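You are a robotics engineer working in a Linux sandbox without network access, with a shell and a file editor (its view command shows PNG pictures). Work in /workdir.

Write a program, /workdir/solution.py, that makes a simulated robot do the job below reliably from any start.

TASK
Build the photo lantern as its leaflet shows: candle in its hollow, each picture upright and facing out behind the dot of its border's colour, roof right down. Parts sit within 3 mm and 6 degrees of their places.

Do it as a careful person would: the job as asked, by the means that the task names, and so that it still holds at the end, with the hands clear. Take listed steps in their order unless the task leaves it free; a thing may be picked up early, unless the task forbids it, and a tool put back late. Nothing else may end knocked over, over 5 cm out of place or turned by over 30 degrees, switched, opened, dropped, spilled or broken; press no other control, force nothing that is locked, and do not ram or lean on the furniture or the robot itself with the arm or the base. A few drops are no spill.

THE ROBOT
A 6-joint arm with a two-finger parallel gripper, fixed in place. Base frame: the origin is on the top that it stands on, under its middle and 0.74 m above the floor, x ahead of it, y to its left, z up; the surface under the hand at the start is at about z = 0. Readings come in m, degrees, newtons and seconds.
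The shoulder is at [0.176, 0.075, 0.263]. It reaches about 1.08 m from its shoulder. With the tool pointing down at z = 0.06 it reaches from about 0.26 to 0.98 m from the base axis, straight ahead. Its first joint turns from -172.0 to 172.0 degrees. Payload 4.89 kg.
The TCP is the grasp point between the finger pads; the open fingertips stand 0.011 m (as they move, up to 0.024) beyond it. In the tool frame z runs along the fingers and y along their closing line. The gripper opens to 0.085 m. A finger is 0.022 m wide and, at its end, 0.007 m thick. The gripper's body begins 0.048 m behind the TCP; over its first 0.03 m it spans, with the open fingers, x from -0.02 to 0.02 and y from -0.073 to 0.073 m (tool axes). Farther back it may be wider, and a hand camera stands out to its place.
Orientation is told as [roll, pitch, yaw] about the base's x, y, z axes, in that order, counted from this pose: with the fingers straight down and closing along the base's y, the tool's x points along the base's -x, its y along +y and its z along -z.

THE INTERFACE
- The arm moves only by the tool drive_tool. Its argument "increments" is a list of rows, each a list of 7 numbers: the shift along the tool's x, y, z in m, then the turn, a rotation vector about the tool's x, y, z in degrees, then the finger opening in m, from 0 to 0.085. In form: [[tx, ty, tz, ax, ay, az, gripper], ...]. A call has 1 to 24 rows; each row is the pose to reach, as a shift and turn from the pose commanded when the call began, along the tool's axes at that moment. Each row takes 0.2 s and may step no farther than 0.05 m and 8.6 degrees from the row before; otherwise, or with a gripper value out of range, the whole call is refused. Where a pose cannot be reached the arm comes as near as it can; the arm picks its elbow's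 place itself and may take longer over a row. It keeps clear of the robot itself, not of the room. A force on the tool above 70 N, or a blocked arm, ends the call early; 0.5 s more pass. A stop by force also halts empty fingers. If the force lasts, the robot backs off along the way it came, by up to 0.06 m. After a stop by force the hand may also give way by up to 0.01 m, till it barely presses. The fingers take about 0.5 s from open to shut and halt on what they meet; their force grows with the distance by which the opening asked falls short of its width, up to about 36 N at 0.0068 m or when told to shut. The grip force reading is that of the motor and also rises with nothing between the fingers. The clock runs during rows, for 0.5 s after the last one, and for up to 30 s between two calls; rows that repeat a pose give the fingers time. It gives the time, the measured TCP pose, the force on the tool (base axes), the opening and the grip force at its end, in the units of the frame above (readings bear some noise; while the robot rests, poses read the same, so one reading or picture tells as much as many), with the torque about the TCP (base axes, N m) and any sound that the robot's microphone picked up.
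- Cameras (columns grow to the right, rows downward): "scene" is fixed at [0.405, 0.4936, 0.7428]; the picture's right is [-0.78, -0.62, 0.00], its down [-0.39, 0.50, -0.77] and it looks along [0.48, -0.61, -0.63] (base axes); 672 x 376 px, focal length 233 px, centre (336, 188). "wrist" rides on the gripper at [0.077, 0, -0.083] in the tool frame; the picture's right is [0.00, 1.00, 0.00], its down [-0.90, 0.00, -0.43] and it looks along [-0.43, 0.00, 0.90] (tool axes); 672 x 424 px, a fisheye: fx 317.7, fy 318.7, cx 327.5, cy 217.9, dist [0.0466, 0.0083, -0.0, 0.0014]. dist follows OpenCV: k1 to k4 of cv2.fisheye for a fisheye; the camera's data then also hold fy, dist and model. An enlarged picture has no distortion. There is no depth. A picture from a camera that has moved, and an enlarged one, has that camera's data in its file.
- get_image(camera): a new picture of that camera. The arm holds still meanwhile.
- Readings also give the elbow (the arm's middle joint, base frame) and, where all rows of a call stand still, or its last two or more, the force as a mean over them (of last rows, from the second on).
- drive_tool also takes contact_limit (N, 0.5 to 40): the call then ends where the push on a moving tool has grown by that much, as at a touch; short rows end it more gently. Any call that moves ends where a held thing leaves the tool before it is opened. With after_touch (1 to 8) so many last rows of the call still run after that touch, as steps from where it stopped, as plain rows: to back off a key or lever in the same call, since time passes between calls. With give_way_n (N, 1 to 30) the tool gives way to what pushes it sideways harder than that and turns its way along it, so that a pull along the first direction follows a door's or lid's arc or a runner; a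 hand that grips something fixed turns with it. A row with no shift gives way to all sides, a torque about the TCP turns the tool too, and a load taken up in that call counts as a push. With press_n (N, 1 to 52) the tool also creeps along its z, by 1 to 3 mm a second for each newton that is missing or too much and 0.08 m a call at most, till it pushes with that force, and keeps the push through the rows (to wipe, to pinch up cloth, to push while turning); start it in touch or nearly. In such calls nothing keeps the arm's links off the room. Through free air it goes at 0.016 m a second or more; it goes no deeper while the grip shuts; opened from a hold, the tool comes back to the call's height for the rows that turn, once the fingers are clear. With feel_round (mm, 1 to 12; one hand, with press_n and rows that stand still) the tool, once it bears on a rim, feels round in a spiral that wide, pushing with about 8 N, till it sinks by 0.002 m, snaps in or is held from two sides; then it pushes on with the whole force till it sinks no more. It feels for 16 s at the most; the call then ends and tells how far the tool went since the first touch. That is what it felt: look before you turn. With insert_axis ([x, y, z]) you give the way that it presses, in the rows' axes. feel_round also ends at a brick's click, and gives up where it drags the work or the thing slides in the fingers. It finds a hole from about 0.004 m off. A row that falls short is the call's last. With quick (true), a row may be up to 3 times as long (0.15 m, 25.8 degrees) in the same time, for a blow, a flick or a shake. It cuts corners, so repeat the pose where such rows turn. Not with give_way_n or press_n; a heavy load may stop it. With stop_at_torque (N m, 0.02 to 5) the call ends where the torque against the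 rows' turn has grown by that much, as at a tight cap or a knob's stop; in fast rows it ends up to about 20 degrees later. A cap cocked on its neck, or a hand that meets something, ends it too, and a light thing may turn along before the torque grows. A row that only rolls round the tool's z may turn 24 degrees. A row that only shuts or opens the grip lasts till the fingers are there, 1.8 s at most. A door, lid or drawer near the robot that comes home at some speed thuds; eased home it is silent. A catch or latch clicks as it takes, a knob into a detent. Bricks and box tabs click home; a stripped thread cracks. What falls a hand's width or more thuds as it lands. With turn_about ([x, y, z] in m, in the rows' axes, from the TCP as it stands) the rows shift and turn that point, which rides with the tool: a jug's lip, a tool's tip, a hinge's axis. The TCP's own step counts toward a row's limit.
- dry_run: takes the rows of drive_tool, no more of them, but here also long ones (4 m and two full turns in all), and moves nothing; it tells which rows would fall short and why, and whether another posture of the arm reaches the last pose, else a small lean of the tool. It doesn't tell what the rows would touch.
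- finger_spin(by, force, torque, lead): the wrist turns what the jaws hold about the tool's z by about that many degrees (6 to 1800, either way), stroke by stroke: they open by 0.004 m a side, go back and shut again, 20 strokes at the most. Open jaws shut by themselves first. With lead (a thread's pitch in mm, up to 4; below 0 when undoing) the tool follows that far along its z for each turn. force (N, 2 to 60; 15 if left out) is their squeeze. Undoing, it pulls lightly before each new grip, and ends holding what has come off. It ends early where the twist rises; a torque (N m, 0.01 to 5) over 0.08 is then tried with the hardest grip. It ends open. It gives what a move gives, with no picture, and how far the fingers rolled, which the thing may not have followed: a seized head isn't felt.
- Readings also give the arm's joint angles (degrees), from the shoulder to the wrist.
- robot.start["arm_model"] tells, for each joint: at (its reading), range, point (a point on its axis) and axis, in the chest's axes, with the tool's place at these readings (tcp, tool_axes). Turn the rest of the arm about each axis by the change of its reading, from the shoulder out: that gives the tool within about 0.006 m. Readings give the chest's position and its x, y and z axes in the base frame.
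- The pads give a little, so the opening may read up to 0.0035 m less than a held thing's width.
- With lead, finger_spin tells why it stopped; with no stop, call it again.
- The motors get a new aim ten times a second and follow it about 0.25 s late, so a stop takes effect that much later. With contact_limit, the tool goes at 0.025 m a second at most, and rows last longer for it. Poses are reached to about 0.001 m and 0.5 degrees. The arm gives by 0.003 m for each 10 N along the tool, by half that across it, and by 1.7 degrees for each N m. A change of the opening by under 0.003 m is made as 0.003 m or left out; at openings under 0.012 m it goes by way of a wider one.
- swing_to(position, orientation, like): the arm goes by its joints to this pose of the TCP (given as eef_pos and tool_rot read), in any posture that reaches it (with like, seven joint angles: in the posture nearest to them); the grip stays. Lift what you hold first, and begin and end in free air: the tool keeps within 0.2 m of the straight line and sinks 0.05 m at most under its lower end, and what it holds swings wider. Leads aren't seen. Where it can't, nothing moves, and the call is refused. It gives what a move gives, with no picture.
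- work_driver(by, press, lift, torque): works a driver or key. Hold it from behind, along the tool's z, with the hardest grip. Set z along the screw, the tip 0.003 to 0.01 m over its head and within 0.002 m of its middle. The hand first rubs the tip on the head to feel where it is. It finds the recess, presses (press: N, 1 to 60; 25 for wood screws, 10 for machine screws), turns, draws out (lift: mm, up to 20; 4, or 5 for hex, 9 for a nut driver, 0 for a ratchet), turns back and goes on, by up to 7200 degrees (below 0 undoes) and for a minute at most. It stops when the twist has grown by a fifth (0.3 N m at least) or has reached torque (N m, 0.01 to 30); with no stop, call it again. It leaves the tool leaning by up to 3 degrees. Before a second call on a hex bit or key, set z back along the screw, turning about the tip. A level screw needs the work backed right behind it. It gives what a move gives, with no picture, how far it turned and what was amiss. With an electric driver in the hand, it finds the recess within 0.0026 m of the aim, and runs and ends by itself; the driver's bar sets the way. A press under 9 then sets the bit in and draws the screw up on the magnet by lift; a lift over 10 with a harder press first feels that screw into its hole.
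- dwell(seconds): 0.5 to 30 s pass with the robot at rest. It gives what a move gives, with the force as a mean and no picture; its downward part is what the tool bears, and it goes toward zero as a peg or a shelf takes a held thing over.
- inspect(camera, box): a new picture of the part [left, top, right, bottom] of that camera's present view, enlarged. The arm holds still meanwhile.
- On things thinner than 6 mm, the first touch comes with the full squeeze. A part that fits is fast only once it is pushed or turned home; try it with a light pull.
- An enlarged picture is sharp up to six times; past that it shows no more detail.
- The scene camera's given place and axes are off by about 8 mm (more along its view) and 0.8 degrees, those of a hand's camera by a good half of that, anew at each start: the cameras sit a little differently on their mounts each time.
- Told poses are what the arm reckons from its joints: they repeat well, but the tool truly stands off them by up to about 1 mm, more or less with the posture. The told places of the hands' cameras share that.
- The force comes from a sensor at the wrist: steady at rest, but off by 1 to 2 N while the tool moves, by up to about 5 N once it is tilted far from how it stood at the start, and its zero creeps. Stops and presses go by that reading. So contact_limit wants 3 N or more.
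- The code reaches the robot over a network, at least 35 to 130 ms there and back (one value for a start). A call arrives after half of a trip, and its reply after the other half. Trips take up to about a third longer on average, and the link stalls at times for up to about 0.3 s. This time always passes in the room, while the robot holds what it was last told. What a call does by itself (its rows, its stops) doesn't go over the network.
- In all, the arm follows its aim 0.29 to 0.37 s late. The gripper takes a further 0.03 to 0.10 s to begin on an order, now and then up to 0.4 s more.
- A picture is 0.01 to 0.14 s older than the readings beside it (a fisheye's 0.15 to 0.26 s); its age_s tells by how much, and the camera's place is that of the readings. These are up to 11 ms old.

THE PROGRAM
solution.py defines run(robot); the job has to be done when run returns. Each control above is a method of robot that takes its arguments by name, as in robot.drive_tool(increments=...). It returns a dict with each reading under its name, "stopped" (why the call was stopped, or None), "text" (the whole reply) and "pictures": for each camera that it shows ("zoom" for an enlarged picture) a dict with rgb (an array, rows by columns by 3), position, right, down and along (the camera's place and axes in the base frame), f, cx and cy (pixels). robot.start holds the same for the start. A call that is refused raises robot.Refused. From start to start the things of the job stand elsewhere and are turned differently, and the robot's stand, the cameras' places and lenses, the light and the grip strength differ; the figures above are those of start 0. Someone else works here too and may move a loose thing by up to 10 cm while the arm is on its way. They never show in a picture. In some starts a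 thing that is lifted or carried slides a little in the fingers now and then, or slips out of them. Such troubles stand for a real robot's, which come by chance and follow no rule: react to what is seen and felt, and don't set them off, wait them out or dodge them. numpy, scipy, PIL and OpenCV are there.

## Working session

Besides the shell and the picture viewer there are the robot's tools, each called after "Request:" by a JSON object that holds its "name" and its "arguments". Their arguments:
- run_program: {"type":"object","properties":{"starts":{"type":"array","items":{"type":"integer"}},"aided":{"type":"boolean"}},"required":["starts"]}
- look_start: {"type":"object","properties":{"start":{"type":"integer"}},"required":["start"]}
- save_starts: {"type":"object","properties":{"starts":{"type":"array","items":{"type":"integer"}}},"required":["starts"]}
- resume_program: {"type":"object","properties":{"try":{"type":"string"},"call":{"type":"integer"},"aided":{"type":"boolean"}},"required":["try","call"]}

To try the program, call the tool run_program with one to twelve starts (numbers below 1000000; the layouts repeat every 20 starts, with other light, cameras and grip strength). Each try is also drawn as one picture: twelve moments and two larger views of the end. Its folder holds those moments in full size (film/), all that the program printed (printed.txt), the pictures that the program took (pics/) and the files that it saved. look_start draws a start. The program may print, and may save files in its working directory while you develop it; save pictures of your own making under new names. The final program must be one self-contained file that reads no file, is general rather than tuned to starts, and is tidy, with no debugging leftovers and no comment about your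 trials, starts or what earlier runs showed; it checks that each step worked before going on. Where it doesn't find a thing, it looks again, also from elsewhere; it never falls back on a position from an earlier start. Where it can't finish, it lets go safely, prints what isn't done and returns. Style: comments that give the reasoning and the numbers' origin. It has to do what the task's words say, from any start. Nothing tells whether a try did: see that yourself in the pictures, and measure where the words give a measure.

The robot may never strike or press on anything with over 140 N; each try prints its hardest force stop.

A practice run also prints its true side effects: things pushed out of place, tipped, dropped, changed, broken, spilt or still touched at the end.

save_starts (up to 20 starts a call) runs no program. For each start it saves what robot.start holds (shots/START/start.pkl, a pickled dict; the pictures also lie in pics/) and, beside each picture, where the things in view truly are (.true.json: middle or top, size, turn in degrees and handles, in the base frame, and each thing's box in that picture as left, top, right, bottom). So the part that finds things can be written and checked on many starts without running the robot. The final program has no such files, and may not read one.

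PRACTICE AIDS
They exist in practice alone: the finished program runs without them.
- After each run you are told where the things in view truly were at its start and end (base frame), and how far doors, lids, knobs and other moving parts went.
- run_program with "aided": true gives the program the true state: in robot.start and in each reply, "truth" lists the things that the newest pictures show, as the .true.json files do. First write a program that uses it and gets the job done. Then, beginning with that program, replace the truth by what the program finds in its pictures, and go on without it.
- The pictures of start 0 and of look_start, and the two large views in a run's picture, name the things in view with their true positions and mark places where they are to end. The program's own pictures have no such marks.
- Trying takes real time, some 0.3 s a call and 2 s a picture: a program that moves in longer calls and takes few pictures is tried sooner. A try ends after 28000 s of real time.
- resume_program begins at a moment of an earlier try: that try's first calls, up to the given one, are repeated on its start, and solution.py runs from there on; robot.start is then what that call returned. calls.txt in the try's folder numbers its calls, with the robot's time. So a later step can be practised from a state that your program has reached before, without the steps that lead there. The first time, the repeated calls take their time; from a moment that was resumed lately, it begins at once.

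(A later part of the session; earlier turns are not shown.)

```bash
cd /workdir; cat src/70_build.py
```

```text
# ---------------------------------------------------------------------------------------------
# Building.
# ---------------------------------------------------------------------------------------------

SURVEY_Z = 0.38         # from here one wide picture takes in the whole mat
SEEN = 0.5              # share of a shape's edges that must match; bare mat gives under 0.3
BASE_SPREAD = [2, 2, 0.7, 0.05, 0.05, 1]


def facing(point):
    """The yaw that puts the last joint near the middle of its range at this place."""
    return np.degrees(np.arctan2(point[1], point[0])) - 15


def with_margin(tool):
    """Poses round this one that must be in reach too, to leave room for corrections."""
    inward = -0.01 * tool[:2, 3] / norm(tool[:2, 3])
    return [tool @ turn(z=5), tool @ turn(z=-5), shift(*inward, -0.006) @ tool]


class Builder:
    def __init__(self, robot):
        self.arm = Arm(robot)
        self.cameras = Cameras(robot, self.arm)
        self.parts = leaflet()
        self.base = None        # the base's pose
        self.mat = None         # the mat's corners
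        self.held = None        # the part in the fingers
        self.grip = None        # its pose in the tool's axes

    # ----- What is where -----

    def things(self, but=None):
        """(shape, pose) of all that is known to stand on the mat."""
        found = [(BASE, self.base)]
        for part in self.parts:
            if part.holder and part.home is not None:
                found.append((part.holder, part.home))
            if part is not but and part is not self.held:
                pose = part.pose if part.built is None else self.base @ part.built
                found += [] if pose is None else [(part.shape, pose)]
        return found

    def close_up(self, point, half):
        view = self.cameras.close_up(point, half)
        if self.held:
            view.blockers.append((self.held.shape, view.tool @ self.grip))
        return view

    def find_base(self):
        """Follows the likeliest sighting of the four dots, till the wrist camera confirms one."""
        def sightings(view):
            survey = Survey(against_white(view), np.zeros(2), 0.9, 0.004)
            found = survey.search(BASE_MARKS, shift(z=BASE_TOP), range(0, 360, 6), 3)
            return [(score, pose) for score, pose in found if INNER_RADIUS < norm(pose[:2, 3]) < 0.85]

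        leads, tried = [], []
        for _ in range(10):
            leads += sightings(self.cameras.scene()) + sightings(self.cameras.wide())
            leads = [lead for lead in leads if all(norm((lead[1] - T)[:2, 3]) > 0.03 for T in tried)]
            score, guess = max(leads, key=lambda lead: lead[0], default=(0, None))
            if score < 0.75:        # the base gives about 0.95, the leaflet's drawings about 0.6
                here = self.arm.pose
                goals = [hand_down(*here[:2, 3], SURVEY_Z, yaw_of(here) + spin) for spin in (80, 120)]
                self.arm.travel(next(goal for goal in goals if self.arm.spin_to(goal) is not None))
                continue
            self.arm.travel(hand_down(*guess[:2, 3], TRAVEL_Z + 0.03, facing(guess[:2, 3])))
            guess = max(sightings(self.cameras.wide()), key=lambda lead: lead[0], default=(0, guess))[1]
            self.base, share = match(self.close_up(guess[:3, 3], 0.09), BASE, [guess],
                                     [6, 6, 12, 0, 0, 5], [3, 3, 10, 1, 1, 2])
            if share > 0.7:
                return
            tried.append(guess)
        raise Trouble("the base is nowhere to be seen")

    def calibrate(self):
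        """The wrist camera sits up to 12 mm off its told place and the holes allow about 1 mm,
        so its true place is worked out from views of the base, turned and leaning all ways."""
        sightings, middle = [], self.base[:3, 3]
        for spin, roll, pitch in ((-135, 0, 0), (-90, 15, 15), (-45, -15, 0), (0, 0, -20),
                                  (45, 15, 0), (90, -15, -15), (135, 0, 15)):
            goal = hand_down(*middle[:2], 0.185, facing(middle) + spin) @ turn(roll, pitch)
            spin = self.arm.spin_to(goal)
            if spin is None:
                continue
            if sightings:
                self.arm.swing(goal, spin)
            else:
                self.arm.travel(goal)
            view = self.close_up(middle, 0.085)
            seen, share = match(view, BASE, [at_height(upright(self.base), BASE_TOP)],
                                [24, 24, 12, 0, 0, 0], [8, 8, 8, 2, 2, 3])
            seen, share = fit(view, BASE, seen, [8, 8, 8, 2, 2, 3])
            if share < 0.7:
                raise Trouble("the base isn't where it was")
            sightings.append((view, seen))
        self.base, misfit = self.cameras.learn_mount(sightings, upright(self.base))
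        if len(sightings) < 4 or misfit > 0.6:      # mm; agreeing views leave 0.1 to 0.3
            raise Trouble("the views of the base disagree")

    def survey(self):
        """Looks at the mat from four sides and finds the base and all loose parts anew."""
        middle, views = self.base[:3, 3], []
        spins = (135, 45, -45, -135) if self.arm.reading["joint angles"][-1] < 0 else (-135, -45, 45, 135)
        for spin in spins:
            goal = hand_down(*middle[:2], SURVEY_Z, facing(middle) + spin) @ shift(x=0.1)
            if self.arm.spin_to(goal) is not None:
                self.arm.travel(goal)
                views.append(self.cameras.wide())
        survey = Survey(against_mat(views, middle), middle, 0.55, 0.003)
        if self.mat is None:
            self.mat = survey.mat_outline()
        whites = Survey([pair for view in views for pair in against_white(view)], middle, 0.2, 0.003)
        _, base = whites.search(BASE_MARKS, shift(z=middle[2]), range(0, 360, 3))[0]
        gap = to_steps(between(self.base, base))
        if norm(gap[:2]) > 6 or abs(gap[5]) > 6:
            self.base = base
        loose = [part for part in self.parts if part.built is None and part is not self.held]
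        taken = [self.base @ part.built for part in self.parts if isinstance(part, Post) and part.built is not None]
        for part in loose:
            found = survey.search(part.marks, part.rest, part.headings, 6)
            if isinstance(part, Post):
                found = [f for f in found if all(norm((f[1] - T)[:2, 3]) > 0.025 for T in taken)]
                taken.append(found[0][1])
            score, pose = found[0]
            part.pose = self.orient(part, pose, survey) if score > 0.33 else None
            if part.home is None:
                part.home = part.pose

    def orient(self, part, pose, survey):
        """Settles what the marks leave open: which face of a pane is which, how a post is turned."""
        if isinstance(part, Post):      # a first guess; close-ups try all other headings too
            return pose @ turn(z=np.degrees(np.arctan2(*(self.mat[1] - self.mat[0])[::-1])))
        if isinstance(part, Pane):
            points = carry(pose, [(x * MM, 0, z * MM) for x in range(-20, 21, 5) for z in range(30, 81, 5)])
            votes = 0
            for view, tone in survey.views:     # a back is at least 0.7 plain, a picture under 0.2
                side = (view.eye - points[0]) @ pose[:3, 1] / norm(view.eye - points[0])
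                plain = likeness(sample(np.float32(tone), view.project(points)), "plain")
                votes += (abs(side) > 0.15) * side * (view.shows(points) * (0.45 - plain)).sum()
            return pose @ turn(z=0 if votes > 0 else 180)
        return pose

    def locate(self, part, rough):
        """Takes a close-up of a loose part and fits its shape."""
        view = self.close_up(carry(part.pose, [0, 0, part.middle]), part.size + 0.015 * rough)
        spins = (0, 15, -15, 30, -30, 45) if rough and isinstance(part, Post) else (0,)
        limits = [14, 14, 0, 0, 0, 6 * (len(part.headings) > 1)] if rough else [2, 2, 0, 0, 0, 0]
        pose, share = match(view, part.shape, [part.pose @ turn(z=spin) for spin in spins],
                            limits, part.loose_spread, self.things(but=part)[1:])
        if share < SEEN:
            raise Trouble(f"the {part.name} isn't where it was")
        part.pose = pose

    def locate_base(self, view, rough):
        limits = [8, 8, 0, 0, 0, 4] if rough else [2, 2, 0, 0, 0, 0]
        pose, share = match(view, BASE, [self.base], limits, BASE_SPREAD, self.things()[1:])
        if share < SEEN:
            raise Trouble("the base isn't where it was")
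        self.base = upright(pose)

    def locate_posts(self, view, posts):
        """A post has play in its hole, so its top may stand a millimetre or more aside."""
        for post in posts:
            pose, share = fit(view, POST, self.base @ post.built, [0.2, 0.2, 0.2, 1, 1, 2], self.things(but=post))
            if share > SEEN:
                post.built = between(self.base, pose)

    def locate_held(self, view):
        """The flat pads fix all but a slide across or along them and a turn between them."""
        part = self.held
        bare = View.__new__(View)
        bare.__dict__.update(view.__dict__, blockers=view.blockers[:1])
        pose, share = match(bare, part.shape, [view.tool @ self.grip], [6, 0, 12, 0, 6, 0],
                            [1.5, 0.5, 2, 0.4, 1.5, 0.5], self.things(), view.tool)
        if share < SEEN:
            raise Trouble(f"the {part.name} can't be made out in the fingers")
        self.grip = between(view.tool, pose)
        view.blockers[-1] = part.shape, pose

    # ----- Choosing how to hold the hand -----

    def awkwardness(self, tool, part):
        """A cost for a pose of the hand: for passing near other things, and for holding the camera
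        out beyond the mat, where the leaflet stands. Infinite if it would touch."""
        points = np.vstack([carry(pose, shape.points) for shape, pose in self.things(but=part)])
        room = hand_shape(part.opening, camera=True).distance(tool, points) / MM
        if room < 1:
            return np.inf
        outside = -cv2.pointPolygonTest(self.mat, tuple(carry(tool, [0.1, 0, -0.09])[:2]), True) / MM
        return 3 * max(0, 15 - room) + 0.5 * max(0, outside + 10)

    def seat(self, part):
        """The part's place in the room; a pane or the roof is aimed at its posts' tops as they are."""
        if not part.posts:
            return self.base @ part.seat
        meant = np.array([carry(between(part.seat, post.seat), [0, 0, POST_BODY])[:2] for post in part.posts])
        seen = np.array([carry(between(part.seat, post.built), [0, 0, POST_BODY + 0.005])[:2] for post in part.posts])
        off = seen.mean(0) - meant.mean(0)
        twist = np.angle(np.vdot(meant @ [1, 1j], (seen - off) @ [1, 1j]), deg=True)
        return self.base @ part.seat @ shift(*off) @ turn(z=twist)

    def seat_options(self, part, grip):
        """(cost, turn) for each way round that the part fits, the handiest first."""
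        tools = {spin: self.seat(part) @ turn(z=spin) @ np.linalg.inv(grip) for spin in part.seat_turns}
        costs = [(self.awkwardness(tool, part) + 0.03 * abs(wrap(yaw_of(tool) - facing(tool[:2, 3]))), spin, tool)
                 for spin, tool in tools.items()]
        return sorted((option for option in costs if option[0] < np.inf), key=lambda option: option[0])

    def can_reach(self, tool):
        return self.arm.spin_to(tool, with_margin(tool)) is not None

    def choose_grasp(self, part):
        """The tool's pose in the part's axes. Near the robot the hand has to lean between the pads."""
        options = []
        for spin, pitch in itertools.product(part.grip_turns, (0, 12, -12, 24, -24)):
            grasp = turn(z=spin) @ shift(z=part.grip_height) @ DOWN @ turn(y=pitch)
            tool, seats = part.pose @ grasp, self.seat_options(part, np.linalg.inv(grasp))
            cost = self.awkwardness(tool, part) + abs(pitch) + 0.03 * abs(wrap(yaw_of(tool) - facing(tool[:2, 3])))
            if seats and cost < np.inf:
                options.append((cost + seats[0][0], grasp, seats))
        for _, grasp, seats in sorted(options, key=lambda option: option[0]):
            if self.can_reach(part.pose @ grasp) and any(self.can_reach(tool) for _, _, tool in seats):
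                return grasp
        raise Trouble(f"there is no way to take the {part.name}")

    # ----- The steps -----

    def check_hold(self):
        # The pads give, so the opening reads a little under the part's width.
        if self.held and not max(0.001, self.held.width - 0.004) < self.arm.width < self.held.width + 0.002:
            part, self.held = self.held, None
            raise Trouble(f"the {part.name} isn't in the fingers")

    def pick(self, part):
        if part.pose is None:
            raise Trouble(f"the {part.name} is nowhere to be seen")
        arm, grasp = self.arm, self.choose_grasp(part)
        arm.opening = part.opening
        arm.travel(at_height(part.pose @ grasp, TRAVEL_Z))
        self.locate(part, rough=True)
        above = shift(z=0.05)
        arm.go(above @ part.pose @ grasp)
        self.locate(part, rough=False)
        tool = part.pose @ grasp
        arm.go(shift(z=0.04) @ tool)
        arm.settle(shift(z=0.04) @ tool)
        arm.expect(tool, arm.line(tool, step=0.005, contact_limit=6))
        arm.settle(tool)
        arm.fingers(0)
        self.held, self.grip = part, between(arm.pose, part.pose)
        self.check_hold()
        arm.go(shift(*0.025 * part.pose[:3, 2]) @ arm.pose, step=0.006)     # straight out of its holder
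        self.check_hold()

    def tool_at(self, part, spin, height):
        """The tool's pose that holds the part so far above its place."""
        return shift(z=height) @ self.seat(part) @ turn(z=spin) @ np.linalg.inv(self.grip)

    def height(self, part):
        """How far the held part is above its place."""
        return (self.arm.pose @ self.grip)[2, 3] - self.seat(part)[2, 3]

    def sight(self, part):
        """One close-up of the held part and its place, so that the camera's errors cancel."""
        tip = (self.arm.pose @ self.grip)[:3, 3]
        view = self.close_up((tip + self.base[:3, 3]) / 2 + [0, 0, 0.025], 0.085)
        self.locate_held(view)
        self.locate_base(view, rough=False)
        self.locate_posts(view, part.posts)

    def place(self, part):
        arm = self.arm
        spin = next((spin for _, spin, tool in self.seat_options(part, self.grip) if self.can_reach(tool)), None)
        if spin is None:
            raise Trouble(f"the {part.name}'s place is out of reach")
        arm.travel(at_height(self.tool_at(part, spin, 0), TRAVEL_Z))
        self.check_hold()
        self.locate_held(self.close_up(carry(arm.pose @ self.grip, [0, 0, part.middle]), part.size + 0.015))
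        self.locate_base(self.close_up(self.base[:3, 3], 0.09), rough=True)
        for attempt in range(4):
            arm.go(self.tool_at(part, spin, part.entry + 0.008))
            self.check_hold()
            self.sight(part)
            arm.go(self.tool_at(part, spin, part.entry + 0.003), step=0.005)
            arm.settle(self.tool_at(part, spin, part.entry + 0.003), self.grip[:3, 3])
            self.lower(part)
            if self.height(part) > 0.002 and attempt > 0:
                arm.drive([arm.pose] * 3, press_n=8, feel_round=3)
            self.check_hold()
            if abs(self.height(part)) < 0.002:
                return
            arm.go(shift(z=part.entry + 0.008 - self.height(part)) @ arm.pose, step=0.01)
        raise Trouble(f"the {part.name} doesn't go in")

    def lower(self, part):
        """Straight down till it touches: slowly at the mouth and at the bottom, since the arm
        stops 0.3 s late and then presses with 3 N for each millimetre."""
        arm = self.arm
        stages = [(part.entry - 0.018, 0.002), (0.006, 0.005)] if part.entry > 0.03 else []
        for height, step in stages + [(-0.005, 0.002)]:
            if arm.line(shift(z=height - self.height(part)) @ arm.pose, step, contact_limit=part.push):
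                return

    def let_go(self, part):
        self.arm.fingers(part.opening)
        self.held = None
        self.arm.go(shift(z=0.05) @ self.arm.pose, step=0.015)

    def check(self, part):
        """Looks at the lantern from above and measures the part that was put in."""
        self.arm.go(hand_down(*self.base[:2, 3], 0.26, yaw_of(self.arm.pose)))
        view = self.close_up(carry(self.base, [0, 0, part.seat[2, 3] + part.middle]), 0.09)
        part.built = part.seat
        self.locate_base(view, rough=False)
        pose, share = match(view, part.shape, [self.base @ part.seat], [2, 2, 8, 0, 0, 0],
                            [1, 1, 2, 1, 1, 2 * (part.shape is not CANDLE)], self.things(but=part))
        miss = to_steps(between(self.base @ part.seat, pose))
        if share < SEEN or norm(miss[:3]) > 3 or norm(miss[3:]) > 6:
            part.built = None
            raise Trouble(f"the {part.name} isn't in its place")
        self.locate_posts(view, [p for p in self.parts if isinstance(p, Post) and p.built is not None])

    def install(self, part):
        if self.held is not part:
            self.pick(part)
        self.place(part)
        self.let_go(part)
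        self.check(part)

    def regroup(self):
        """After trouble: up and out of the way, and a fresh look at everything."""
        try:
            self.check_hold()
        except Trouble as trouble:
            print(trouble)
        if not self.held:
            self.arm.fingers(max(self.arm.opening, 0.03))
        self.arm.rise()
        self.survey()

    def prepare(self):
        self.arm.rise()
        self.find_base()
        self.calibrate()
        self.survey()


def persist(step, mend, tries):
    """Runs a step till it works, mending things before each new try. Returns whether it did."""
    for attempt in range(tries):
        try:
            if attempt:
                mend()
            step()
            return True
        except Trouble as trouble:
            print(trouble)
    return False


def run(robot):
    builder = Builder(robot)
    if persist(builder.prepare, lambda: None, 3):
        for part in builder.parts:
            if not persist(lambda: builder.install(part), builder.regroup, 4):
                break
    missing = [part.name for part in builder.parts if part.built is None]
    print("Not done: " + ", ".join(missing) if missing else "The lantern is built.")
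    builder.arm.rise()
```

```bash
cd /workdir; cat src/10_geom.py src/20_shapes.py src/40_arm.py
```

```text
import itertools

import cv2
import numpy as np
from scipy.optimize import least_squares
from scipy.spatial.transform import Rotation

MM = 0.001


# ---------------------------------------------------------------------------------------------
# Poses are 4 x 4 matrices in metres; turns are rotation vectors in degrees.
# ---------------------------------------------------------------------------------------------

def shift(x=0.0, y=0.0, z=0.0):
    T = np.eye(4)
    T[:3, 3] = x, y, z
    return T


def turn(x=0.0, y=0.0, z=0.0):
    T = np.eye(4)
    T[:3, :3] = Rotation.from_rotvec([x, y, z], degrees=True).as_matrix()
    return T


def from_steps(steps):
    """Pose (or stack of poses) from six numbers each: a shift in mm and a turn in degrees."""
    steps = np.asarray(steps, float)
    T = np.zeros(steps.shape[:-1] + (4, 4))
    T[..., :3, :3] = Rotation.from_rotvec(steps[..., 3:], degrees=True).as_matrix()
    T[..., :3, 3] = steps[..., :3] * MM
    T[..., 3, 3] = 1
    return T


def to_steps(T):
    return np.r_[T[:3, 3] / MM, Rotation.from_matrix(T[:3, :3]).as_rotvec(degrees=True)]


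def between(A, B):
    """Pose B in the axes of pose A."""
    return np.linalg.inv(A) @ B


def carry(T, points):
    return np.asarray(points, float) @ T[:3, :3].T + T[:3, 3]


def heading(T):
    """Direction of a pose's x axis, seen from above, in degrees."""
    return np.degrees(np.arctan2(T[1, 0], T[0, 0]))


def lean(T):
    """Angle between a pose's z axis and the vertical, in degrees."""
    return np.degrees(np.arccos(np.clip(T[2, 2], -1, 1)))


def upright(T):
    return shift(*T[:3, 3]) @ turn(z=heading(T))


def at_height(T, z):
    return shift(z=z - T[2, 3]) @ T


def wrap(angle, period=360.0):
    return (angle + period / 2) % period - period / 2


def norm(v, axis=None):
    return np.linalg.norm(v, axis=axis)


DOWN = turn(y=180)      # the tool's axes when its told orientation is [0, 0, 0]


def hand_down(x, y, z, yaw):
    return shift(x, y, z) @ turn(z=yaw) @ DOWN


# ---------------------------------------------------------------------------------------------
# The kit, as measured in enlarged pictures (mm in the shapes, m in the constants).
# ---------------------------------------------------------------------------------------------

class Shape:
    """A part as the cameras see it: points on its edges, and convex solids that hide things."""

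    def __init__(self):
        self.points, self.tangents = np.zeros((0, 3)), np.zeros((0, 3))
        self.solids = []

    def _add(self, points, tangents):
        self.points = np.vstack([self.points, points * MM])
        self.tangents = np.vstack([self.tangents, tangents])

    def line(self, a, b, count):
        a, b = np.array(a, float), np.array(b, float)
        along = (np.arange(count)[:, None] + 0.75) / (count + 0.5)      # keeps off the corners
        self._add(a + (b - a) * along, np.tile((b - a) / norm(b - a), (count, 1)))

    def square(self, x, y, z, half, count):
        corners = [(x + i * half, y + j * half, z) for i, j in CORNERS]
        for a, b in zip(corners, corners[1:] + corners[:1]):
            self.line(a, b, count)

    def circle(self, x, y, z, radius, count):
        a = np.arange(count) * 2 * np.pi / count
        c, s, zero = np.cos(a), np.sin(a), np.zeros(count)
        self._add(np.c_[x + radius * c, y + radius * s, z + zero], np.c_[-s, c, zero])

    def box(self, low, high, counts=(0, 0, 0)):
        """A solid box, with so many points on each of its edges along x, y and z."""
        low, high = np.minimum(low, high).astype(float), np.maximum(low, high).astype(float)
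        self.solids.append((np.vstack([np.eye(3), -np.eye(3)]), np.r_[high, -low] * MM))
        for axis, count in enumerate(counts):
            for a in itertools.product(*zip(low, high)):
                if count and a[axis] == low[axis]:
                    self.line(a, np.where(np.arange(3) == axis, high, a), count)

    def cylinder(self, radius, bottom, top):
        a = np.arange(16) * np.pi / 8
        normals = np.vstack([np.c_[np.cos(a), np.sin(a), 0 * a], [[0, 0, 1], [0, 0, -1]]])
        self.solids.append((normals, np.r_[np.full(16, radius * 0.98), top, -bottom] * MM))

    def hides(self, pose, eye, points, margin):
        """Which points lie behind this shape, grown by the margin, as seen from the eye."""
        local = np.linalg.inv(pose)
        eye = carry(local, eye)
        rays = carry(local, points) - eye
        hidden = np.zeros(len(points), bool)
        for normals, offsets in self.solids:
            speed = rays @ normals.T + 1e-12
            reach = (offsets + margin - normals @ eye) / speed
            enter = np.where(speed < 0, reach, 0).max(1)
            leave = np.where(speed > 0, reach, 1).min(1)
            hidden |= enter < np.minimum(leave, 1)
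        return hidden

    def distance(self, pose, points):
        """How far the nearest of the points is from this shape, at the least."""
        local = carry(np.linalg.inv(pose), points)
        return min((local @ normals.T - offsets).max(1).min() for normals, offsets in self.solids)


CORNERS = [(1, 1), (-1, 1), (-1, -1), (1, -1)]
MAT_Z = 0.009           # top of the work mat
BASE_TOP = 0.035
RACK_TOP = 0.023
PITCH = 0.040           # the posts' holes, from the base's middle along both axes
DOT_PLACE, DOT_RADIUS = 0.0525, 0.0065
HOLLOW_DEPTH = 0.006
POST_BODY, TENON = 0.100, 0.011
PANE_HEIGHT = 0.098
CANDLE_BODY = 0.016
ROOF_HEIGHT = 0.067


def base_shape():
    """Origin in the middle of the top face."""
    s = Shape()
    s.box((-62, -62, -26), (62, 62, 0))
    s.square(0, 0, 0, 62, 24)
    s.circle(0, 0, 0, 19.5, 24)
    for i, j in CORNERS:
        s.square(40 * i, 40 * j, 0, 4.76, 4)
        s.circle(26.25 * (i + j), 26.25 * (j - i), 0, 6.45, 12)
    return s


def post_shape():
    """Origin in the lower shoulder: four bars with 3.5 mm grooves between, 9 mm tenons."""
    s = Shape()
    for i, j in CORNERS:
        s.box((1.75 * i, 1.75 * j, 0), (7 * i, 7 * j, 100), (3, 3, 0))
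        for x, y in (7, 7), (7, 1.75), (1.75, 7):
            s.line((x * i, y * j, 0), (x * i, y * j, 100), 16)
    s.box((-3.5, -3.5, 0), (3.5, 3.5, 100))
    for bottom, top in (-11, 0), (100, 111):
        s.box((-4.2, -4.2, bottom), (4.2, 4.2, top))
    for z in -10.4, 110.4:          # the tenons' edges are rounded by about 1 mm
        s.square(0, 0, z, 4.4, 3)
    return s


def pane_shape():
    """Origin in the middle of the lower edge; the picture faces +y."""
    s = Shape()
    s.box((-36, -1.5, 0), (36, 1.5, 98), (16, 3, 20))
    return s


def candle_shape():
    s = Shape()
    s.cylinder(19, 0, 16)
    s.cylinder(4, 16, 35)
    s.circle(0, 0, 0, 19, 40)
    s.circle(0, 0, 16, 19, 40)
    return s


def roof_shape():
    """Origin in the middle of the underside: a slab, a low pyramid and a knob with a lip."""
    s = Shape()
    s.box((-54, -54, 0), (54, 54, 14), (24, 24, 4))
    s.cylinder(14, 14, 63)
    s.cylinder(16, 63, 67)
    s.circle(0, 0, 67, 15.9, 32)
    return s


def block(half_x, half_y, bottom, top):
    s = Shape()
    s.box((-half_x, -half_y, bottom), (half_x, half_y, top), (8, 4, 0))
    return s


def fingertip(opening):
    """How far the fingertips stand beyond the TCP: 11 mm when open, 24 mm when shut."""
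    return 0.024 - 0.013 * (opening / 0.085) ** 2.3


def hand_shape(opening, camera=False):
    """The gripper in the tool's axes: pads, links and body; if asked, with the camera on its stalk."""
    s = Shape()
    gap, tip = opening / 2 / MM, fingertip(opening) / MM
    for side in 1, -1:
        s.box((-11, side * gap, tip - 40), (11, side * (gap + 8), tip))
        s.box((-14, side * (gap + 5), tip - 45), (14, side * (gap + 20), tip - 18))
        s.box((-20, side * (gap + 1), -90), (20, side * 75, tip - 42))
    s.box((-38, -45, -200), (38, 45, -66))
    s.box((-62, -22, -125), (-38, 22, -76))
    if camera:
        s.box((38, -20, -120), (104, 20, -72))
    return s


BASE, POST, PANE, CANDLE, ROOF = base_shape(), post_shape(), pane_shape(), candle_shape(), roof_shape()
RACK = block(27, 27, -14, -1.5)     # what of the rack is round one post, whichever way it runs
STAND = block(49, 14, 0, 16)



# ---------------------------------------------------------------------------------------------
# The arm.
# ---------------------------------------------------------------------------------------------

class Trouble(Exception):
    """A step went wrong in a way that another attempt may mend."""


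TRAVEL_Z = 0.30         # a held post, 111 mm long below the TCP, clears the 146 mm high lantern
ROW_SHIFT, ROW_TURN = 0.04, 8.0     # within the 0.05 m and 8.6 degrees allowed for a row
INNER_RADIUS = 0.28     # nearer to its own axis the arm meets itself
LATTICE = np.array([1, 1, 1, 0.5, 0.5, 0.5])    # the arm moves in whole mm and half degrees


def yaw_of(tool):
    """The tool's yaw, taken from its closing line, which stays level when the tool leans."""
    return np.degrees(np.arctan2(-tool[0, 1], tool[1, 1]))


def sweep(start, goal, spin, count):
    """Poses from start to goal that turn by `spin` about the vertical and keep off the robot."""
    rest = to_steps(between(turn(z=spin) @ start, goal))[3:]
    inner = min(INNER_RADIUS, norm(start[:2, 3]), norm(goal[:2, 3]))
    poses = []
    for t in np.arange(1, count + 1) / count:
        T = turn(z=spin * t) @ start @ turn(*rest * t)
        T[:3, 3] = (1 - t) * start[:3, 3] + t * goal[:3, 3]
        T[:2, 3] *= max(1, inner / norm(T[:2, 3]))
        poses.append(T)
    return poses


class Arm:
    """Moves are always reckoned from the measured pose, so that stops can't leave an offset."""

    def __init__(self, robot):
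        self.robot, self.reading = robot, robot.start
        self.opening = 0.085

    @property
    def pose(self):
        T = shift(*self.reading["eef_pos"])
        T[:3, :3] = Rotation.from_euler("xyz", self.reading["tool_rot"], degrees=True).as_matrix()
        return T @ DOWN

    @property
    def width(self):
        return self.reading["grip_width"]

    def rows(self, poses):
        rows, last = [], np.zeros(3)
        for T in poses:
            step = to_steps(between(self.pose, T))
            other = step[3:] * (1 - 360 / max(norm(step[3:]), 1e-9))    # the same turn, the long way
            last = min(step[3:], other, key=lambda v: norm(v - last)) if norm(last) > 90 else step[3:]
            rows.append([float(x) for x in (*step[:3] * MM, *last, self.opening)])
        return rows

    def drive(self, poses, **options):
        """Runs through the poses; returns why it was stopped, or None."""
        for first in range(0, len(poses), 20):      # 20 rows turn by less than half a turn
            self.reading = self.robot.drive_tool(increments=self.rows(poses[first:first + 20]), **options)
            if self.reading["stopped"]:
                return self.reading["stopped"]
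        return None

    def fingers(self, opening):
        self.opening = opening
        self.drive([self.pose] * 3)

    def line(self, goal, step=ROW_SHIFT, **options):
        start = self.pose
        way = to_steps(between(start, goal))
        count = int(max(norm(way[:3]) * MM / step, norm(way[3:]) / ROW_TURN)) + 1
        poses = [start @ from_steps(way * k / count) for k in range(1, count + 1)]
        return self.drive(poses + [goal] * ("contact_limit" not in options), **options)

    def go(self, goal, step=ROW_SHIFT):
        """A straight move through free air."""
        self.expect(goal, self.line(goal, step))

    def expect(self, goal, stopped):
        miss = to_steps(between(self.pose, goal))
        if stopped or norm(miss[:3]) > 8 or norm(miss[3:]) > 3:
            raise Trouble(f"the arm didn't get there ({stopped or 'it fell short'})")

    def settle(self, goal, point=(0, 0, 0)):
        """Takes out what is left of the way, so that a point that rides with the tool is true."""
        for _ in range(3):
            left = to_steps(between(self.pose, goal))
            spin = np.round(left[3:] / LATTICE[3:] * 0.85) * LATTICE[3:]
            aim = carry(between(self.pose, goal), point) - carry(turn(*spin), point)
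            step = np.r_[np.round(aim / MM * 0.93), spin]
            if not step.any():
                return
            self.go(self.pose @ from_steps(step))

    def reaches(self, poses):
        return not self.robot.dry_run(increments=self.rows(poses)).get("would fall short")

    def spin_to(self, goal, then=()):
        """The turn about the vertical by which the wrist gets over the goal, down to it and on
        through further poses; the short way round if the last joint allows. None if neither does."""
        high = max(TRAVEL_Z, goal[2, 3])
        start, short = at_height(self.pose, high), wrap(yaw_of(goal) - yaw_of(self.pose))
        for spin in short, short - np.copysign(360, short):
            if self.reaches([start, *sweep(start, at_height(goal, high), spin, 6), goal, *then]):
                return spin
        return None

    def rise(self, height=TRAVEL_Z):
        if self.pose[2, 3] < height - 0.01:
            self.go(at_height(self.pose, height))

    def swing(self, goal, spin):
        start = self.pose
        tilt = norm(to_steps(between(turn(z=spin) @ start, goal))[3:])
        count = int(max(norm((goal - start)[:3, 3]) / ROW_SHIFT, (abs(spin) + tilt) / ROW_TURN)) + 1
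        self.expect(goal, self.drive(sweep(start, goal, spin, count) + [goal]))

    def travel(self, goal):
        """Up, across above everything, and down to the goal."""
        spin = self.spin_to(goal)
        if spin is None:
            raise Trouble("a pose is out of reach")
        self.rise()
        self.swing(at_height(goal, max(TRAVEL_Z, goal[2, 3])), spin)
        if goal[2, 3] < TRAVEL_Z:
            self.go(goal)
```

```bash
cd /workdir; cat src/30_view.py src/35_paint.py src/50_camera.py src/60_parts.py
```

```text
# ---------------------------------------------------------------------------------------------
# Pictures, and fitting a shape's edges to them.
# ---------------------------------------------------------------------------------------------

class View:
    """A picture with its camera's pose, and the (shape, pose) pairs that may block the view."""

    def __init__(self, picture, pose, blockers=(), tool=None):
        self.rgb = picture["rgb"].astype(np.float32)
        self.pose, self.eye, self.tool = pose, pose[:3, 3], tool
        self.blockers = list(blockers)
        self.focal = np.array([picture["f"], picture.get("fy", picture["f"])], float)
        self.centre = np.array([picture["cx"], picture["cy"]], float)
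        self.dist = picture["dist"] if picture.get("model") == "fisheye" else None
        self.size = np.array(self.rgb.shape[1::-1])

    def project(self, points):
        v = (np.asarray(points) - self.eye) @ self.pose[:3, :3]
        if self.dist is None:
            return self.centre + self.focal * v[..., :2] / np.maximum(v[..., 2:], 1e-4)
        r = np.hypot(v[..., 0], v[..., 1]) + 1e-12
        angle = np.arctan2(r, v[..., 2])
        bent = angle * np.polyval([*self.dist[::-1], 1], angle ** 2)
        return self.centre + self.focal * v[..., :2] * (bent / r)[..., None]

    def scale(self, points):
        """Pixels for each metre across the view at these points."""
        v = (np.asarray(points) - self.eye) @ self.pose[:3, :3]
        return self.focal[0] / (np.maximum(v[..., 2], 1e-4) if self.dist is None else norm(v, -1))

    def shows(self, points, others=(), margin=1.0 * MM):
        uv = self.project(points)
        seen = ((uv > 4) & (uv < self.size - 5)).all(-1)
        for shape, pose in self.blockers + list(others):
            seen &= ~shape.hides(pose, self.eye, points, margin)
        return seen

    def outline(self, shape, pose, others=()):
        """The shape's edge points that can be seen: their numbers, pixels and unit normals."""
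        points = carry(pose, shape.points)
        uv = self.project(points)
        along = self.project(points + 1e-4 * shape.tangents @ pose[:3, :3].T) - uv
        length = norm(along, 1) + 1e-12
        seen = self.shows(points, others) & ~shape.hides(pose, self.eye, points, -0.03 * MM)
        seen &= length > 0.15e-4 * self.scale(points)       # not edges that point at the camera
        return np.flatnonzero(seen), uv[seen], (along[:, ::-1] * [1, -1] / length[:, None])[seen]


def sample(image, uv):
    """Bilinear look-up at pixel positions of any array shape."""
    flat = uv.reshape(-1, 2).astype(np.float32)
    rows = -(-len(flat) // 4096)            # remap wants a grid with sides under 32767
    grid = np.resize(flat, (rows, min(len(flat), 4096), 2))
    got = cv2.remap(image, grid, None, cv2.INTER_LINEAR, borderMode=cv2.BORDER_REPLICATE)
    return got.reshape(-1, *image.shape[2:])[:len(flat)].reshape(uv.shape[:-1] + image.shape[2:])


EDGE_CONTRAST = 9.0     # colour step over two pixels (of 255) that stands clear of the grain


def nearest_edges(view, uv, normals, reach):
    """Offset in pixels along each normal to the best colour step, and whether there is one."""
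    steps = np.arange(-np.ceil(reach) - 2, np.ceil(reach) + 2.1, 0.5)
    tangents = normals[:, ::-1] * [1, -1]
    line = uv[:, None] + normals[:, None] * steps[:, None]
    profile = np.mean([sample(view.rgb, line + k * tangents[:, None]) for k in (-2, -1, 0, 1, 2)], 0)
    change, steps = norm(profile[:, 4:] - profile[:, :-4], 2), steps[2:-2]
    left, middle, right = change[:, :-4], change[:, 2:-2], change[:, 4:]
    peak = (middle >= change[:, 1:-3]) & (middle >= change[:, 3:-1]) & (middle > EDGE_CONTRAST)
    merit = peak * np.sqrt(middle) * np.exp(-0.5 * (steps[2:-2] / reach) ** 2)
    pick = np.arange(len(uv)), merit.argmax(1)
    bend = np.minimum(left[pick] - 2 * middle[pick] + right[pick], -1e-6)
    return steps[2:-2][pick[1]] + np.clip(0.5 * (left[pick] - right[pick]) / bend, -0.5, 0.5), peak[pick]


def nudged(guess, axes, steps):
    """The guess, moved by steps (mm and degrees) along and about the given axes."""
    return axes @ from_steps(steps) @ between(axes, guess)


def fit(view, shape, guess, spread, others=(), axes=None, reach=1.5 * MM):
    """Moves the guess till the shape's edges lie on the picture's edges.

    spread: how far the guess may be off, in mm and degrees, in its own axes or those given.
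    Returns the pose and the share of the visible edge points that have an edge within a pixel.
    """
    axes = guess if axes is None else axes
    spread = np.maximum(spread, 1e-3)
    x, share = np.zeros(6), 0.0
    for stage in 1, 0.6, 0.35, 0.2, 0.1, 0.1:
        pose = nudged(guess, axes, x)
        index, uv, normals = view.outline(shape, pose, others)
        if len(index) < 12:
            return guess, 0.0
        pixels = max(1.5, stage * reach * view.scale(pose[:3, 3]))
        offset, ok = nearest_edges(view, uv, normals, pixels)
        share = np.mean(ok & (abs(offset) < 1))
        points, goal = shape.points[index[ok]], ((uv * normals).sum(1) + offset)[ok]

        def misses(x):
            uv = view.project(carry(nudged(guess, axes, x), points))
            return ((uv * normals[ok]).sum(1) - goal) / (pixels / 4)

        for _ in range(4):      # Gauss-Newton with Cauchy weights, held by the guess's spread
            r = misses(x)
            J = np.array([misses(x + 1e-3 * e) - r for e in np.eye(6)]).T / 1e-3
            JW = J.T / (1 + r ** 2) / 4         # neighbouring points share much of their error
            x = x - np.linalg.solve(JW @ J + np.diag(spread ** -2.0), JW @ r + x / spread ** 2)
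    return nudged(guess, axes, x), share


def match(view, shape, guesses, limits, spread, others=(), axes=None):
    """Like fit, from farther off: first tries every step within the limits (mm and degrees)."""
    # Steps of 1 mm, or of the turn that moves the farthest point so far; a few thousand at most.
    pivot = guesses[0] if axes is None else axes
    lever = norm(carry(between(pivot, guesses[0]), shape.points) * [1, 1, limits[3] + limits[4] > 0], 1).max()
    steps = np.repeat([1.0, np.degrees(MM / lever)], 3)
    coarse = 1.0
    while np.prod(2 * (limits // (steps * coarse)) + 1) > 8000:
        coarse *= 1.15
    ticks = [np.arange(-(limit // step), limit // step + 1) * step for limit, step in zip(limits, steps * coarse)]
    moves = np.stack(np.meshgrid(*ticks), -1).reshape(-1, 6)
    width = max(1.0, 0.45 * coarse * MM * view.scale(guesses[0][:3, 3]))
    soft = cv2.GaussianBlur(view.rgb, (0, 0), 0.7 * width)
    ranked = []
    for guess in guesses:
        index, _, normals = view.outline(shape, guess, others)
        if len(index) >= 12:
            poses = nudged(guess, guess if axes is None else axes, moves)
            uv = view.project(shape.points[index] @ poses[:, :3, :3].transpose(0, 2, 1) + poses[:, None, :3, 3])
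            change = norm(sample(soft, uv + width * normals) - sample(soft, uv - width * normals), -1)
            merit = (change / (change + 2 * EDGE_CONTRAST)).mean(1)
            ranked += [(merit[k], poses[k]) for k in np.argsort(-merit)[:4]]
    starts = [guesses[0]] + [pose for _, pose in sorted(ranked, key=lambda r: -r[0])[:4]]
    fits = [fit(view, shape, start, spread, others, axes, coarse * 1.2 * MM) for start in starts]
    return max(fits, key=lambda f: f[1])


# ---------------------------------------------------------------------------------------------
# Finding things by their colours.
# ---------------------------------------------------------------------------------------------

# A colour is told by three logarithms, which shade and exposure hardly change: brightness,
# red/green and blue/green, each relative to the mat. The limits lie halfway between the kit's
# colours and those of the mat and the wood, whose ratios are about (0.25, -0.35).
ANY = (-9, 9)
PAINTS = {
    "mat": ((-0.8, 0.25), (-0.06, 0.05), (-0.05, 0.07)),
    "white": ((0.1, 9), (-0.02, 0.16), (-0.2, 0.05)),
    "green": (ANY, (-9, -0.12), (-9, -0.25)),
    "blue": (ANY, (-9, 0.05), (0.13, 9)),
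    "orange": (ANY, (0.4, 9), (-9, -0.38)),
    "red": (ANY, (0.48, 9), (-0.33, 9)),
    "brown": ((-9, -0.85), (0.15, 0.45), (-0.42, -0.1)),
    "teal": ((-9, -0.4), (-9, -0.2), (-0.15, 0.15)),
    "yellow": ((-0.6, 9), (0.0, 0.36), (-9, -0.47)),
    "plain": (ANY, (0.03, 0.24), (-0.3, -0.03)),        # a pane's back
    "hole": ((-9, -0.1), (-0.1, 0.3), (-0.35, 0.15)),
}
SOFTNESS = np.array([0.06, 0.025, 0.025])       # about the grain in those three figures
WHITE_TONE = np.array([0.25, 0.09, -0.08])
SIDE_COLOURS = ["green", "blue", "orange", "red"]   # the leaflet's dots, anticlockwise from +x


def tones(rgb):
    logs = np.log(rgb + 12)         # the 12 calms the grain in the darkest parts
    return np.stack([logs.mean(-1), logs[..., 0] - logs[..., 1], logs[..., 2] - logs[..., 1]], -1)


def likeness(tone, paint):
    """From 0 to 1: how well tones, relative to the mat, suit a paint."""
    low, high = np.array(PAINTS[paint]).T
    inside = np.minimum(tone - low, high - tone) / SOFTNESS
    return (0.5 + 0.5 * np.tanh(inside / 2)).prod(-1).astype(np.float32)


def plane(middle, radius, step, z):
    ticks = np.arange(-radius, radius + step / 2, step)
    x, y = np.meshgrid(middle[0] + ticks, middle[1] + ticks, indexing="ij")
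    return np.stack([x, y, np.full_like(x, z)], -1)


def mat_tone(view, near):
    """The mat is the bluest of the large bright areas round a point on it."""
    points = plane(near, 0.2, 0.005, MAT_Z).reshape(-1, 3)
    points = points[view.shows(points)]
    if len(points) < 100:
        return None
    tone = tones(sample(view.rgb, view.project(points)))
    tone = tone[tone[:, 0] > np.quantile(tone[:, 0], 0.2)]
    blueness = tone[:, 2] - tone[:, 1]
    return np.median(tone[blueness > np.quantile(blueness, 0.7)], 0)


def against_mat(views, near):
    """(view, tones relative to the mat) for those views that show the mat round this point."""
    mats = [mat_tone(view, near) for view in views]
    return [(view, tones(view.rgb) - mat) for view, mat in zip(views, mats) if mat is not None]


def against_white(view):
    """The same where the mat's place isn't known yet; good for small spots on white alone. Each is
    compared with what surrounds it, and doubled, since blur thins out a spot of three pixels."""
    round_it = cv2.morphologyEx(cv2.blur(view.rgb, (2, 2)), cv2.MORPH_CLOSE, np.ones((17, 17)))
    return [(view, (tones(view.rgb) - tones(round_it)) * [1, 2, 2] + WHITE_TONE)]


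def ring(radius, z, count=8):
    a = np.arange(count) * 2 * np.pi / count
    return np.c_[radius * np.cos(a), radius * np.sin(a), np.full(count, z)]


def frame(half, z):
    return np.array([(half * i, half * j, z) for i in (-1, -0.5, 0, 0.5, 1) for j in (-1, -0.5, 0, 0.5, 1)
                     if max(abs(i), abs(j)) == 1])


# Marks say where a part shows which paint: (paint, weight, points in mm). A weight below 0 is for
# places just beside the part, so that a larger patch of the same colour doesn't pass for it.
BASE_MARKS = [(colour, 0.2, [dot]) for colour, dot in zip(SIDE_COLOURS, ring(52.5, 0, 4))] + [
    ("hole", 0.2, [(40 * i, 40 * j, 0) for i, j in CORNERS]),
    ("hole", -0.3, [(a * i, b * j, 0) for i, j in CORNERS for a, b in ((52, 22), (22, 52))])]
CANDLE_MARKS = [("white", 1, ring(13, 16)), ("white", -1, ring(27, 8))]
ROOF_MARKS = [("teal", 0.7, frame(47, 15)), ("teal", -0.7, frame(63, 8)), ("yellow", 0.3, ring(8, 67))]
POST_MARKS = [("brown", 1, [(0, 0, z) for z in range(10, 100, 16)]),
              ("brown", -1, np.vstack([ring(18, z, 4) for z in (26, 74)]))]


def pane_marks(colour):
    border = [(x, 0, 96) for x in range(-30, 31, 10)] + [(x, 0, z) for x in (-33, 33) for z in (32, 48, 64, 80)]
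    beside = [(x, 0, z) for x in (-46, 46) for z in (64, 96)]
    return [(colour, 1, border), (colour, -0.7, beside)]


class Survey:
    """Several views laid over each other on level planes, where only real things coincide."""

    def __init__(self, views, middle, radius, step):
        self.views, self.middle, self.radius, self.step = views, middle, radius, step
        self.samples = {}

    def layer(self, paint, z):
        """How much each point of the plane at this height looks like the paint, over all views."""
        if z not in self.samples:
            points = plane(self.middle, self.radius, self.step, z)
            self.samples[z] = [(sample(tone.astype(np.float32), view.project(points)),
                                view.shows(points.reshape(-1, 3)).reshape(points.shape[:2]))
                               for view, tone in self.views]
        total = sum(likeness(tone, paint) * seen for tone, seen in self.samples[z])
        return total / np.maximum(sum(seen for _, seen in self.samples[z]), min(len(self.views), 1.5))

    def search(self, marks, rest, headings, count=1):
        """The best (score, pose) pairs for a part that rests so, turned to any of the headings."""
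        groups = [(paint, weight / len(points), carry(rest, np.array(points) * MM)) for paint, weight, points in marks]
        spots = [(paint, weight, p[:2], round(p[2], 3)) for paint, weight, points in groups for p in points]
        pad = int(max(norm(xy) for _, _, xy, _ in spots) / self.step) + 2
        layers = {key: np.pad(self.layer(*key), pad) for key in {(paint, z) for paint, _, _, z in spots}}
        size = len(plane(self.middle, self.radius, self.step, 0))
        scores = np.zeros((len(headings), size, size), np.float32)
        for score, angle in zip(scores, headings):
            R = turn(z=angle)[:2, :2]
            for paint, weight, xy, z in spots:
                i, j = pad + np.round(R @ xy / self.step).astype(int)
                score += weight * layers[paint, z][i:i + size, j:j + size]
        best, found = scores.max(0), []
        for _ in range(count):
            i, j = np.unravel_index(best.argmax(), best.shape)
            x, y = self.middle[:2] - self.radius + np.array([i, j]) * self.step
            found.append((float(best[i, j]), shift(x, y) @ turn(z=headings[scores[:, i, j].argmax()]) @ rest))
            cv2.circle(best, (int(j), int(i)), int(0.03 / self.step), -1, -1)
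        return found

    def mat_outline(self):
        """The corners of the smallest rectangle round the largest patch of mat."""
        mask = cv2.morphologyEx(np.uint8(self.layer("mat", MAT_Z) > 0.25), cv2.MORPH_OPEN, np.ones((3, 3)))
        labels = cv2.connectedComponents(cv2.dilate(mask, np.ones((7, 7))))[1] * mask
        cells = np.argwhere(labels == np.bincount(labels[labels > 0], minlength=2).argmax())
        return cv2.boxPoints(cv2.minAreaRect(np.float32(self.middle[:2] - self.radius + cells * self.step)))


# ---------------------------------------------------------------------------------------------
# The cameras.
# ---------------------------------------------------------------------------------------------

def told_pose(picture):
    u, _, v = np.linalg.svd(np.array([picture["right"], picture["down"], picture["along"]]).T)
    T = shift(*picture["position"])
    T[:3, :3] = u @ v           # the told axes are rounded
    return T


class Cameras:
    def __init__(self, robot, arm):
        self.robot, self.arm = robot, arm
        self.lens = robot.start["pictures"]["wrist"]
        # The wrist camera's place in the tool's axes as told: 25.5 degrees in toward the fingers.
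        self.told_mount = shift(0.077, 0, -0.0835) @ turn(y=-25.5) @ turn(z=90)
        self.mount = self.told_mount

    def wrist_view(self, picture):
        # A picture's axes are told in finer steps than tool_rot, so the tool's turn is read there.
        tool = told_pose(picture) @ np.linalg.inv(self.told_mount)
        tool[:3, 3] = self.arm.pose[:3, 3]
        return View(picture, tool @ self.mount, [(hand_shape(self.arm.width), tool)], tool)

    def wide(self):
        return self.wrist_view(self.robot.get_image(camera="wrist")["pictures"]["wrist"])

    def close_up(self, point, half):
        """An enlarged wrist picture that reaches `half` metres to either side of the point."""
        whole = View(self.lens, self.arm.pose @ self.mount)
        middle = np.clip(whole.project(point), 0, whole.size)
        pixels = max(30, half * whole.scale(point))
        box = np.clip([middle - pixels, middle + pixels], 0, whole.size).ravel()
        return self.wrist_view(self.robot.inspect(camera="wrist", box=[int(b) for b in box])["pictures"]["zoom"])

    def scene(self):
        picture = self.robot.get_image(camera="scene")["pictures"]["scene"]
        return View(picture, told_pose(picture))

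    def learn_mount(self, sightings, base):
        """Finds the camera's true place on the hand from (view, base pose fitted in it) pairs.
        Returns the base's pose, and what is left of the views' disagreement, in mm."""
        def misses(x):
            mount, truth = from_steps(x[:6]) @ self.mount, base @ from_steps(x[6:])
            left = []
            for view, seen in sightings:
                moved = view.pose @ between(view.tool @ mount, truth)
                gap = view.project(carry(moved, BASE.points)) - view.project(carry(seen, BASE.points))
                left.append(gap.ravel() / view.scale(seen[:3, 3]) / MM)
            return np.concatenate(left)

        best = least_squares(misses, np.zeros(12))
        self.mount = from_steps(best.x[:6]) @ self.mount
        return upright(base @ from_steps(best.x[6:])), np.sqrt(np.mean(best.fun ** 2))


# ---------------------------------------------------------------------------------------------
# The parts: how each is found, held and put in.
# ---------------------------------------------------------------------------------------------

QUARTERS = (0, 90, 180, 270)


class Part:
    holder = None               # the shape of what it stands in at first
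    rest = shift(z=MAT_Z)       # how it stands, but for its place and heading
    posts = ()                  # the posts that guide it in
    push = 5                    # N at which lowering ends; a part slides in the fingers at 16 N

    def __init__(self, name, seat):
        self.name = name
        self.seat = seat        # its place, in the base's axes
        self.pose = None        # where it was last seen loose
        self.home = None        # where it stood at first
        self.built = None       # where it was last seen in the lantern, in the base's axes


class Candle(Part):
    shape, marks, headings = CANDLE, CANDLE_MARKS, [0]
    middle, size = 0.012, 0.024
    width, opening = 0.038, 0.056
    grip_height = 0.030         # leaves the fingertips 8 mm up, clear of the 6 mm deep hollow's rim
    grip_turns = seat_turns = range(0, 360, 30)
    entry = HOLLOW_DEPTH        # how far above its seat it first meets the lantern
    loose_spread = [2, 2, 0.7, 0.1, 0.1, 0]


class Post(Part):
    shape, marks, headings, holder, rest = POST, POST_MARKS, [0], RACK, shift(z=RACK_TOP)
    middle, size = 0.06, 0.045
    width, opening = 0.014, 0.036
    grip_height = POST_BODY
    grip_turns = seat_turns = QUARTERS
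    entry = TENON
    loose_spread = [2, 2, 0.7, 0.5, 0.5, 3]


class Pane(Part):
    shape, headings, holder = PANE, range(0, 180, 5), STAND
    middle, size = 0.06, 0.055
    width, opening = 0.003, 0.028
    grip_height = PANE_HEIGHT
    grip_turns, seat_turns = (0, 180), (0,)
    entry = POST_BODY + TENON
    loose_spread = [2, 1, 0.5, 1.5, 0.1, 1]     # it leans by about 2 degrees in its stand

    def __init__(self, colour, posts):
        side = turn(z=90 * SIDE_COLOURS.index(colour) - 90) @ shift(y=PITCH)
        super().__init__(f"{colour} pane", side)
        self.marks = pane_marks(colour)
        self.posts = [post for post in posts if norm((post.seat - side)[:3, 3]) < 1.5 * PITCH]


class Roof(Part):
    shape, marks, headings = ROOF, ROOF_MARKS, range(0, 90, 5)
    middle, size = 0.03, 0.075
    width, opening = 0.032, 0.054
    grip_height = 0.062
    grip_turns = seat_turns = QUARTERS
    entry = TENON
    loose_spread = [2, 2, 0.7, 0.1, 0.1, 1]

    def __init__(self, posts):
        super().__init__("roof", shift(z=POST_BODY))
        self.posts = posts


def leaflet():
    """The parts in the order of the leaflet's steps 2 to 8."""
    posts = [Post(f"post {n + 1}", shift(i * PITCH, j * PITCH)) for n, (i, j) in enumerate(CORNERS)]
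    panes = [Pane(colour, posts) for colour in ("blue", "orange", "green", "red")]
    return [Candle("candle", shift(z=-HOLLOW_DEPTH)), *posts, *panes, Roof(posts)]
```

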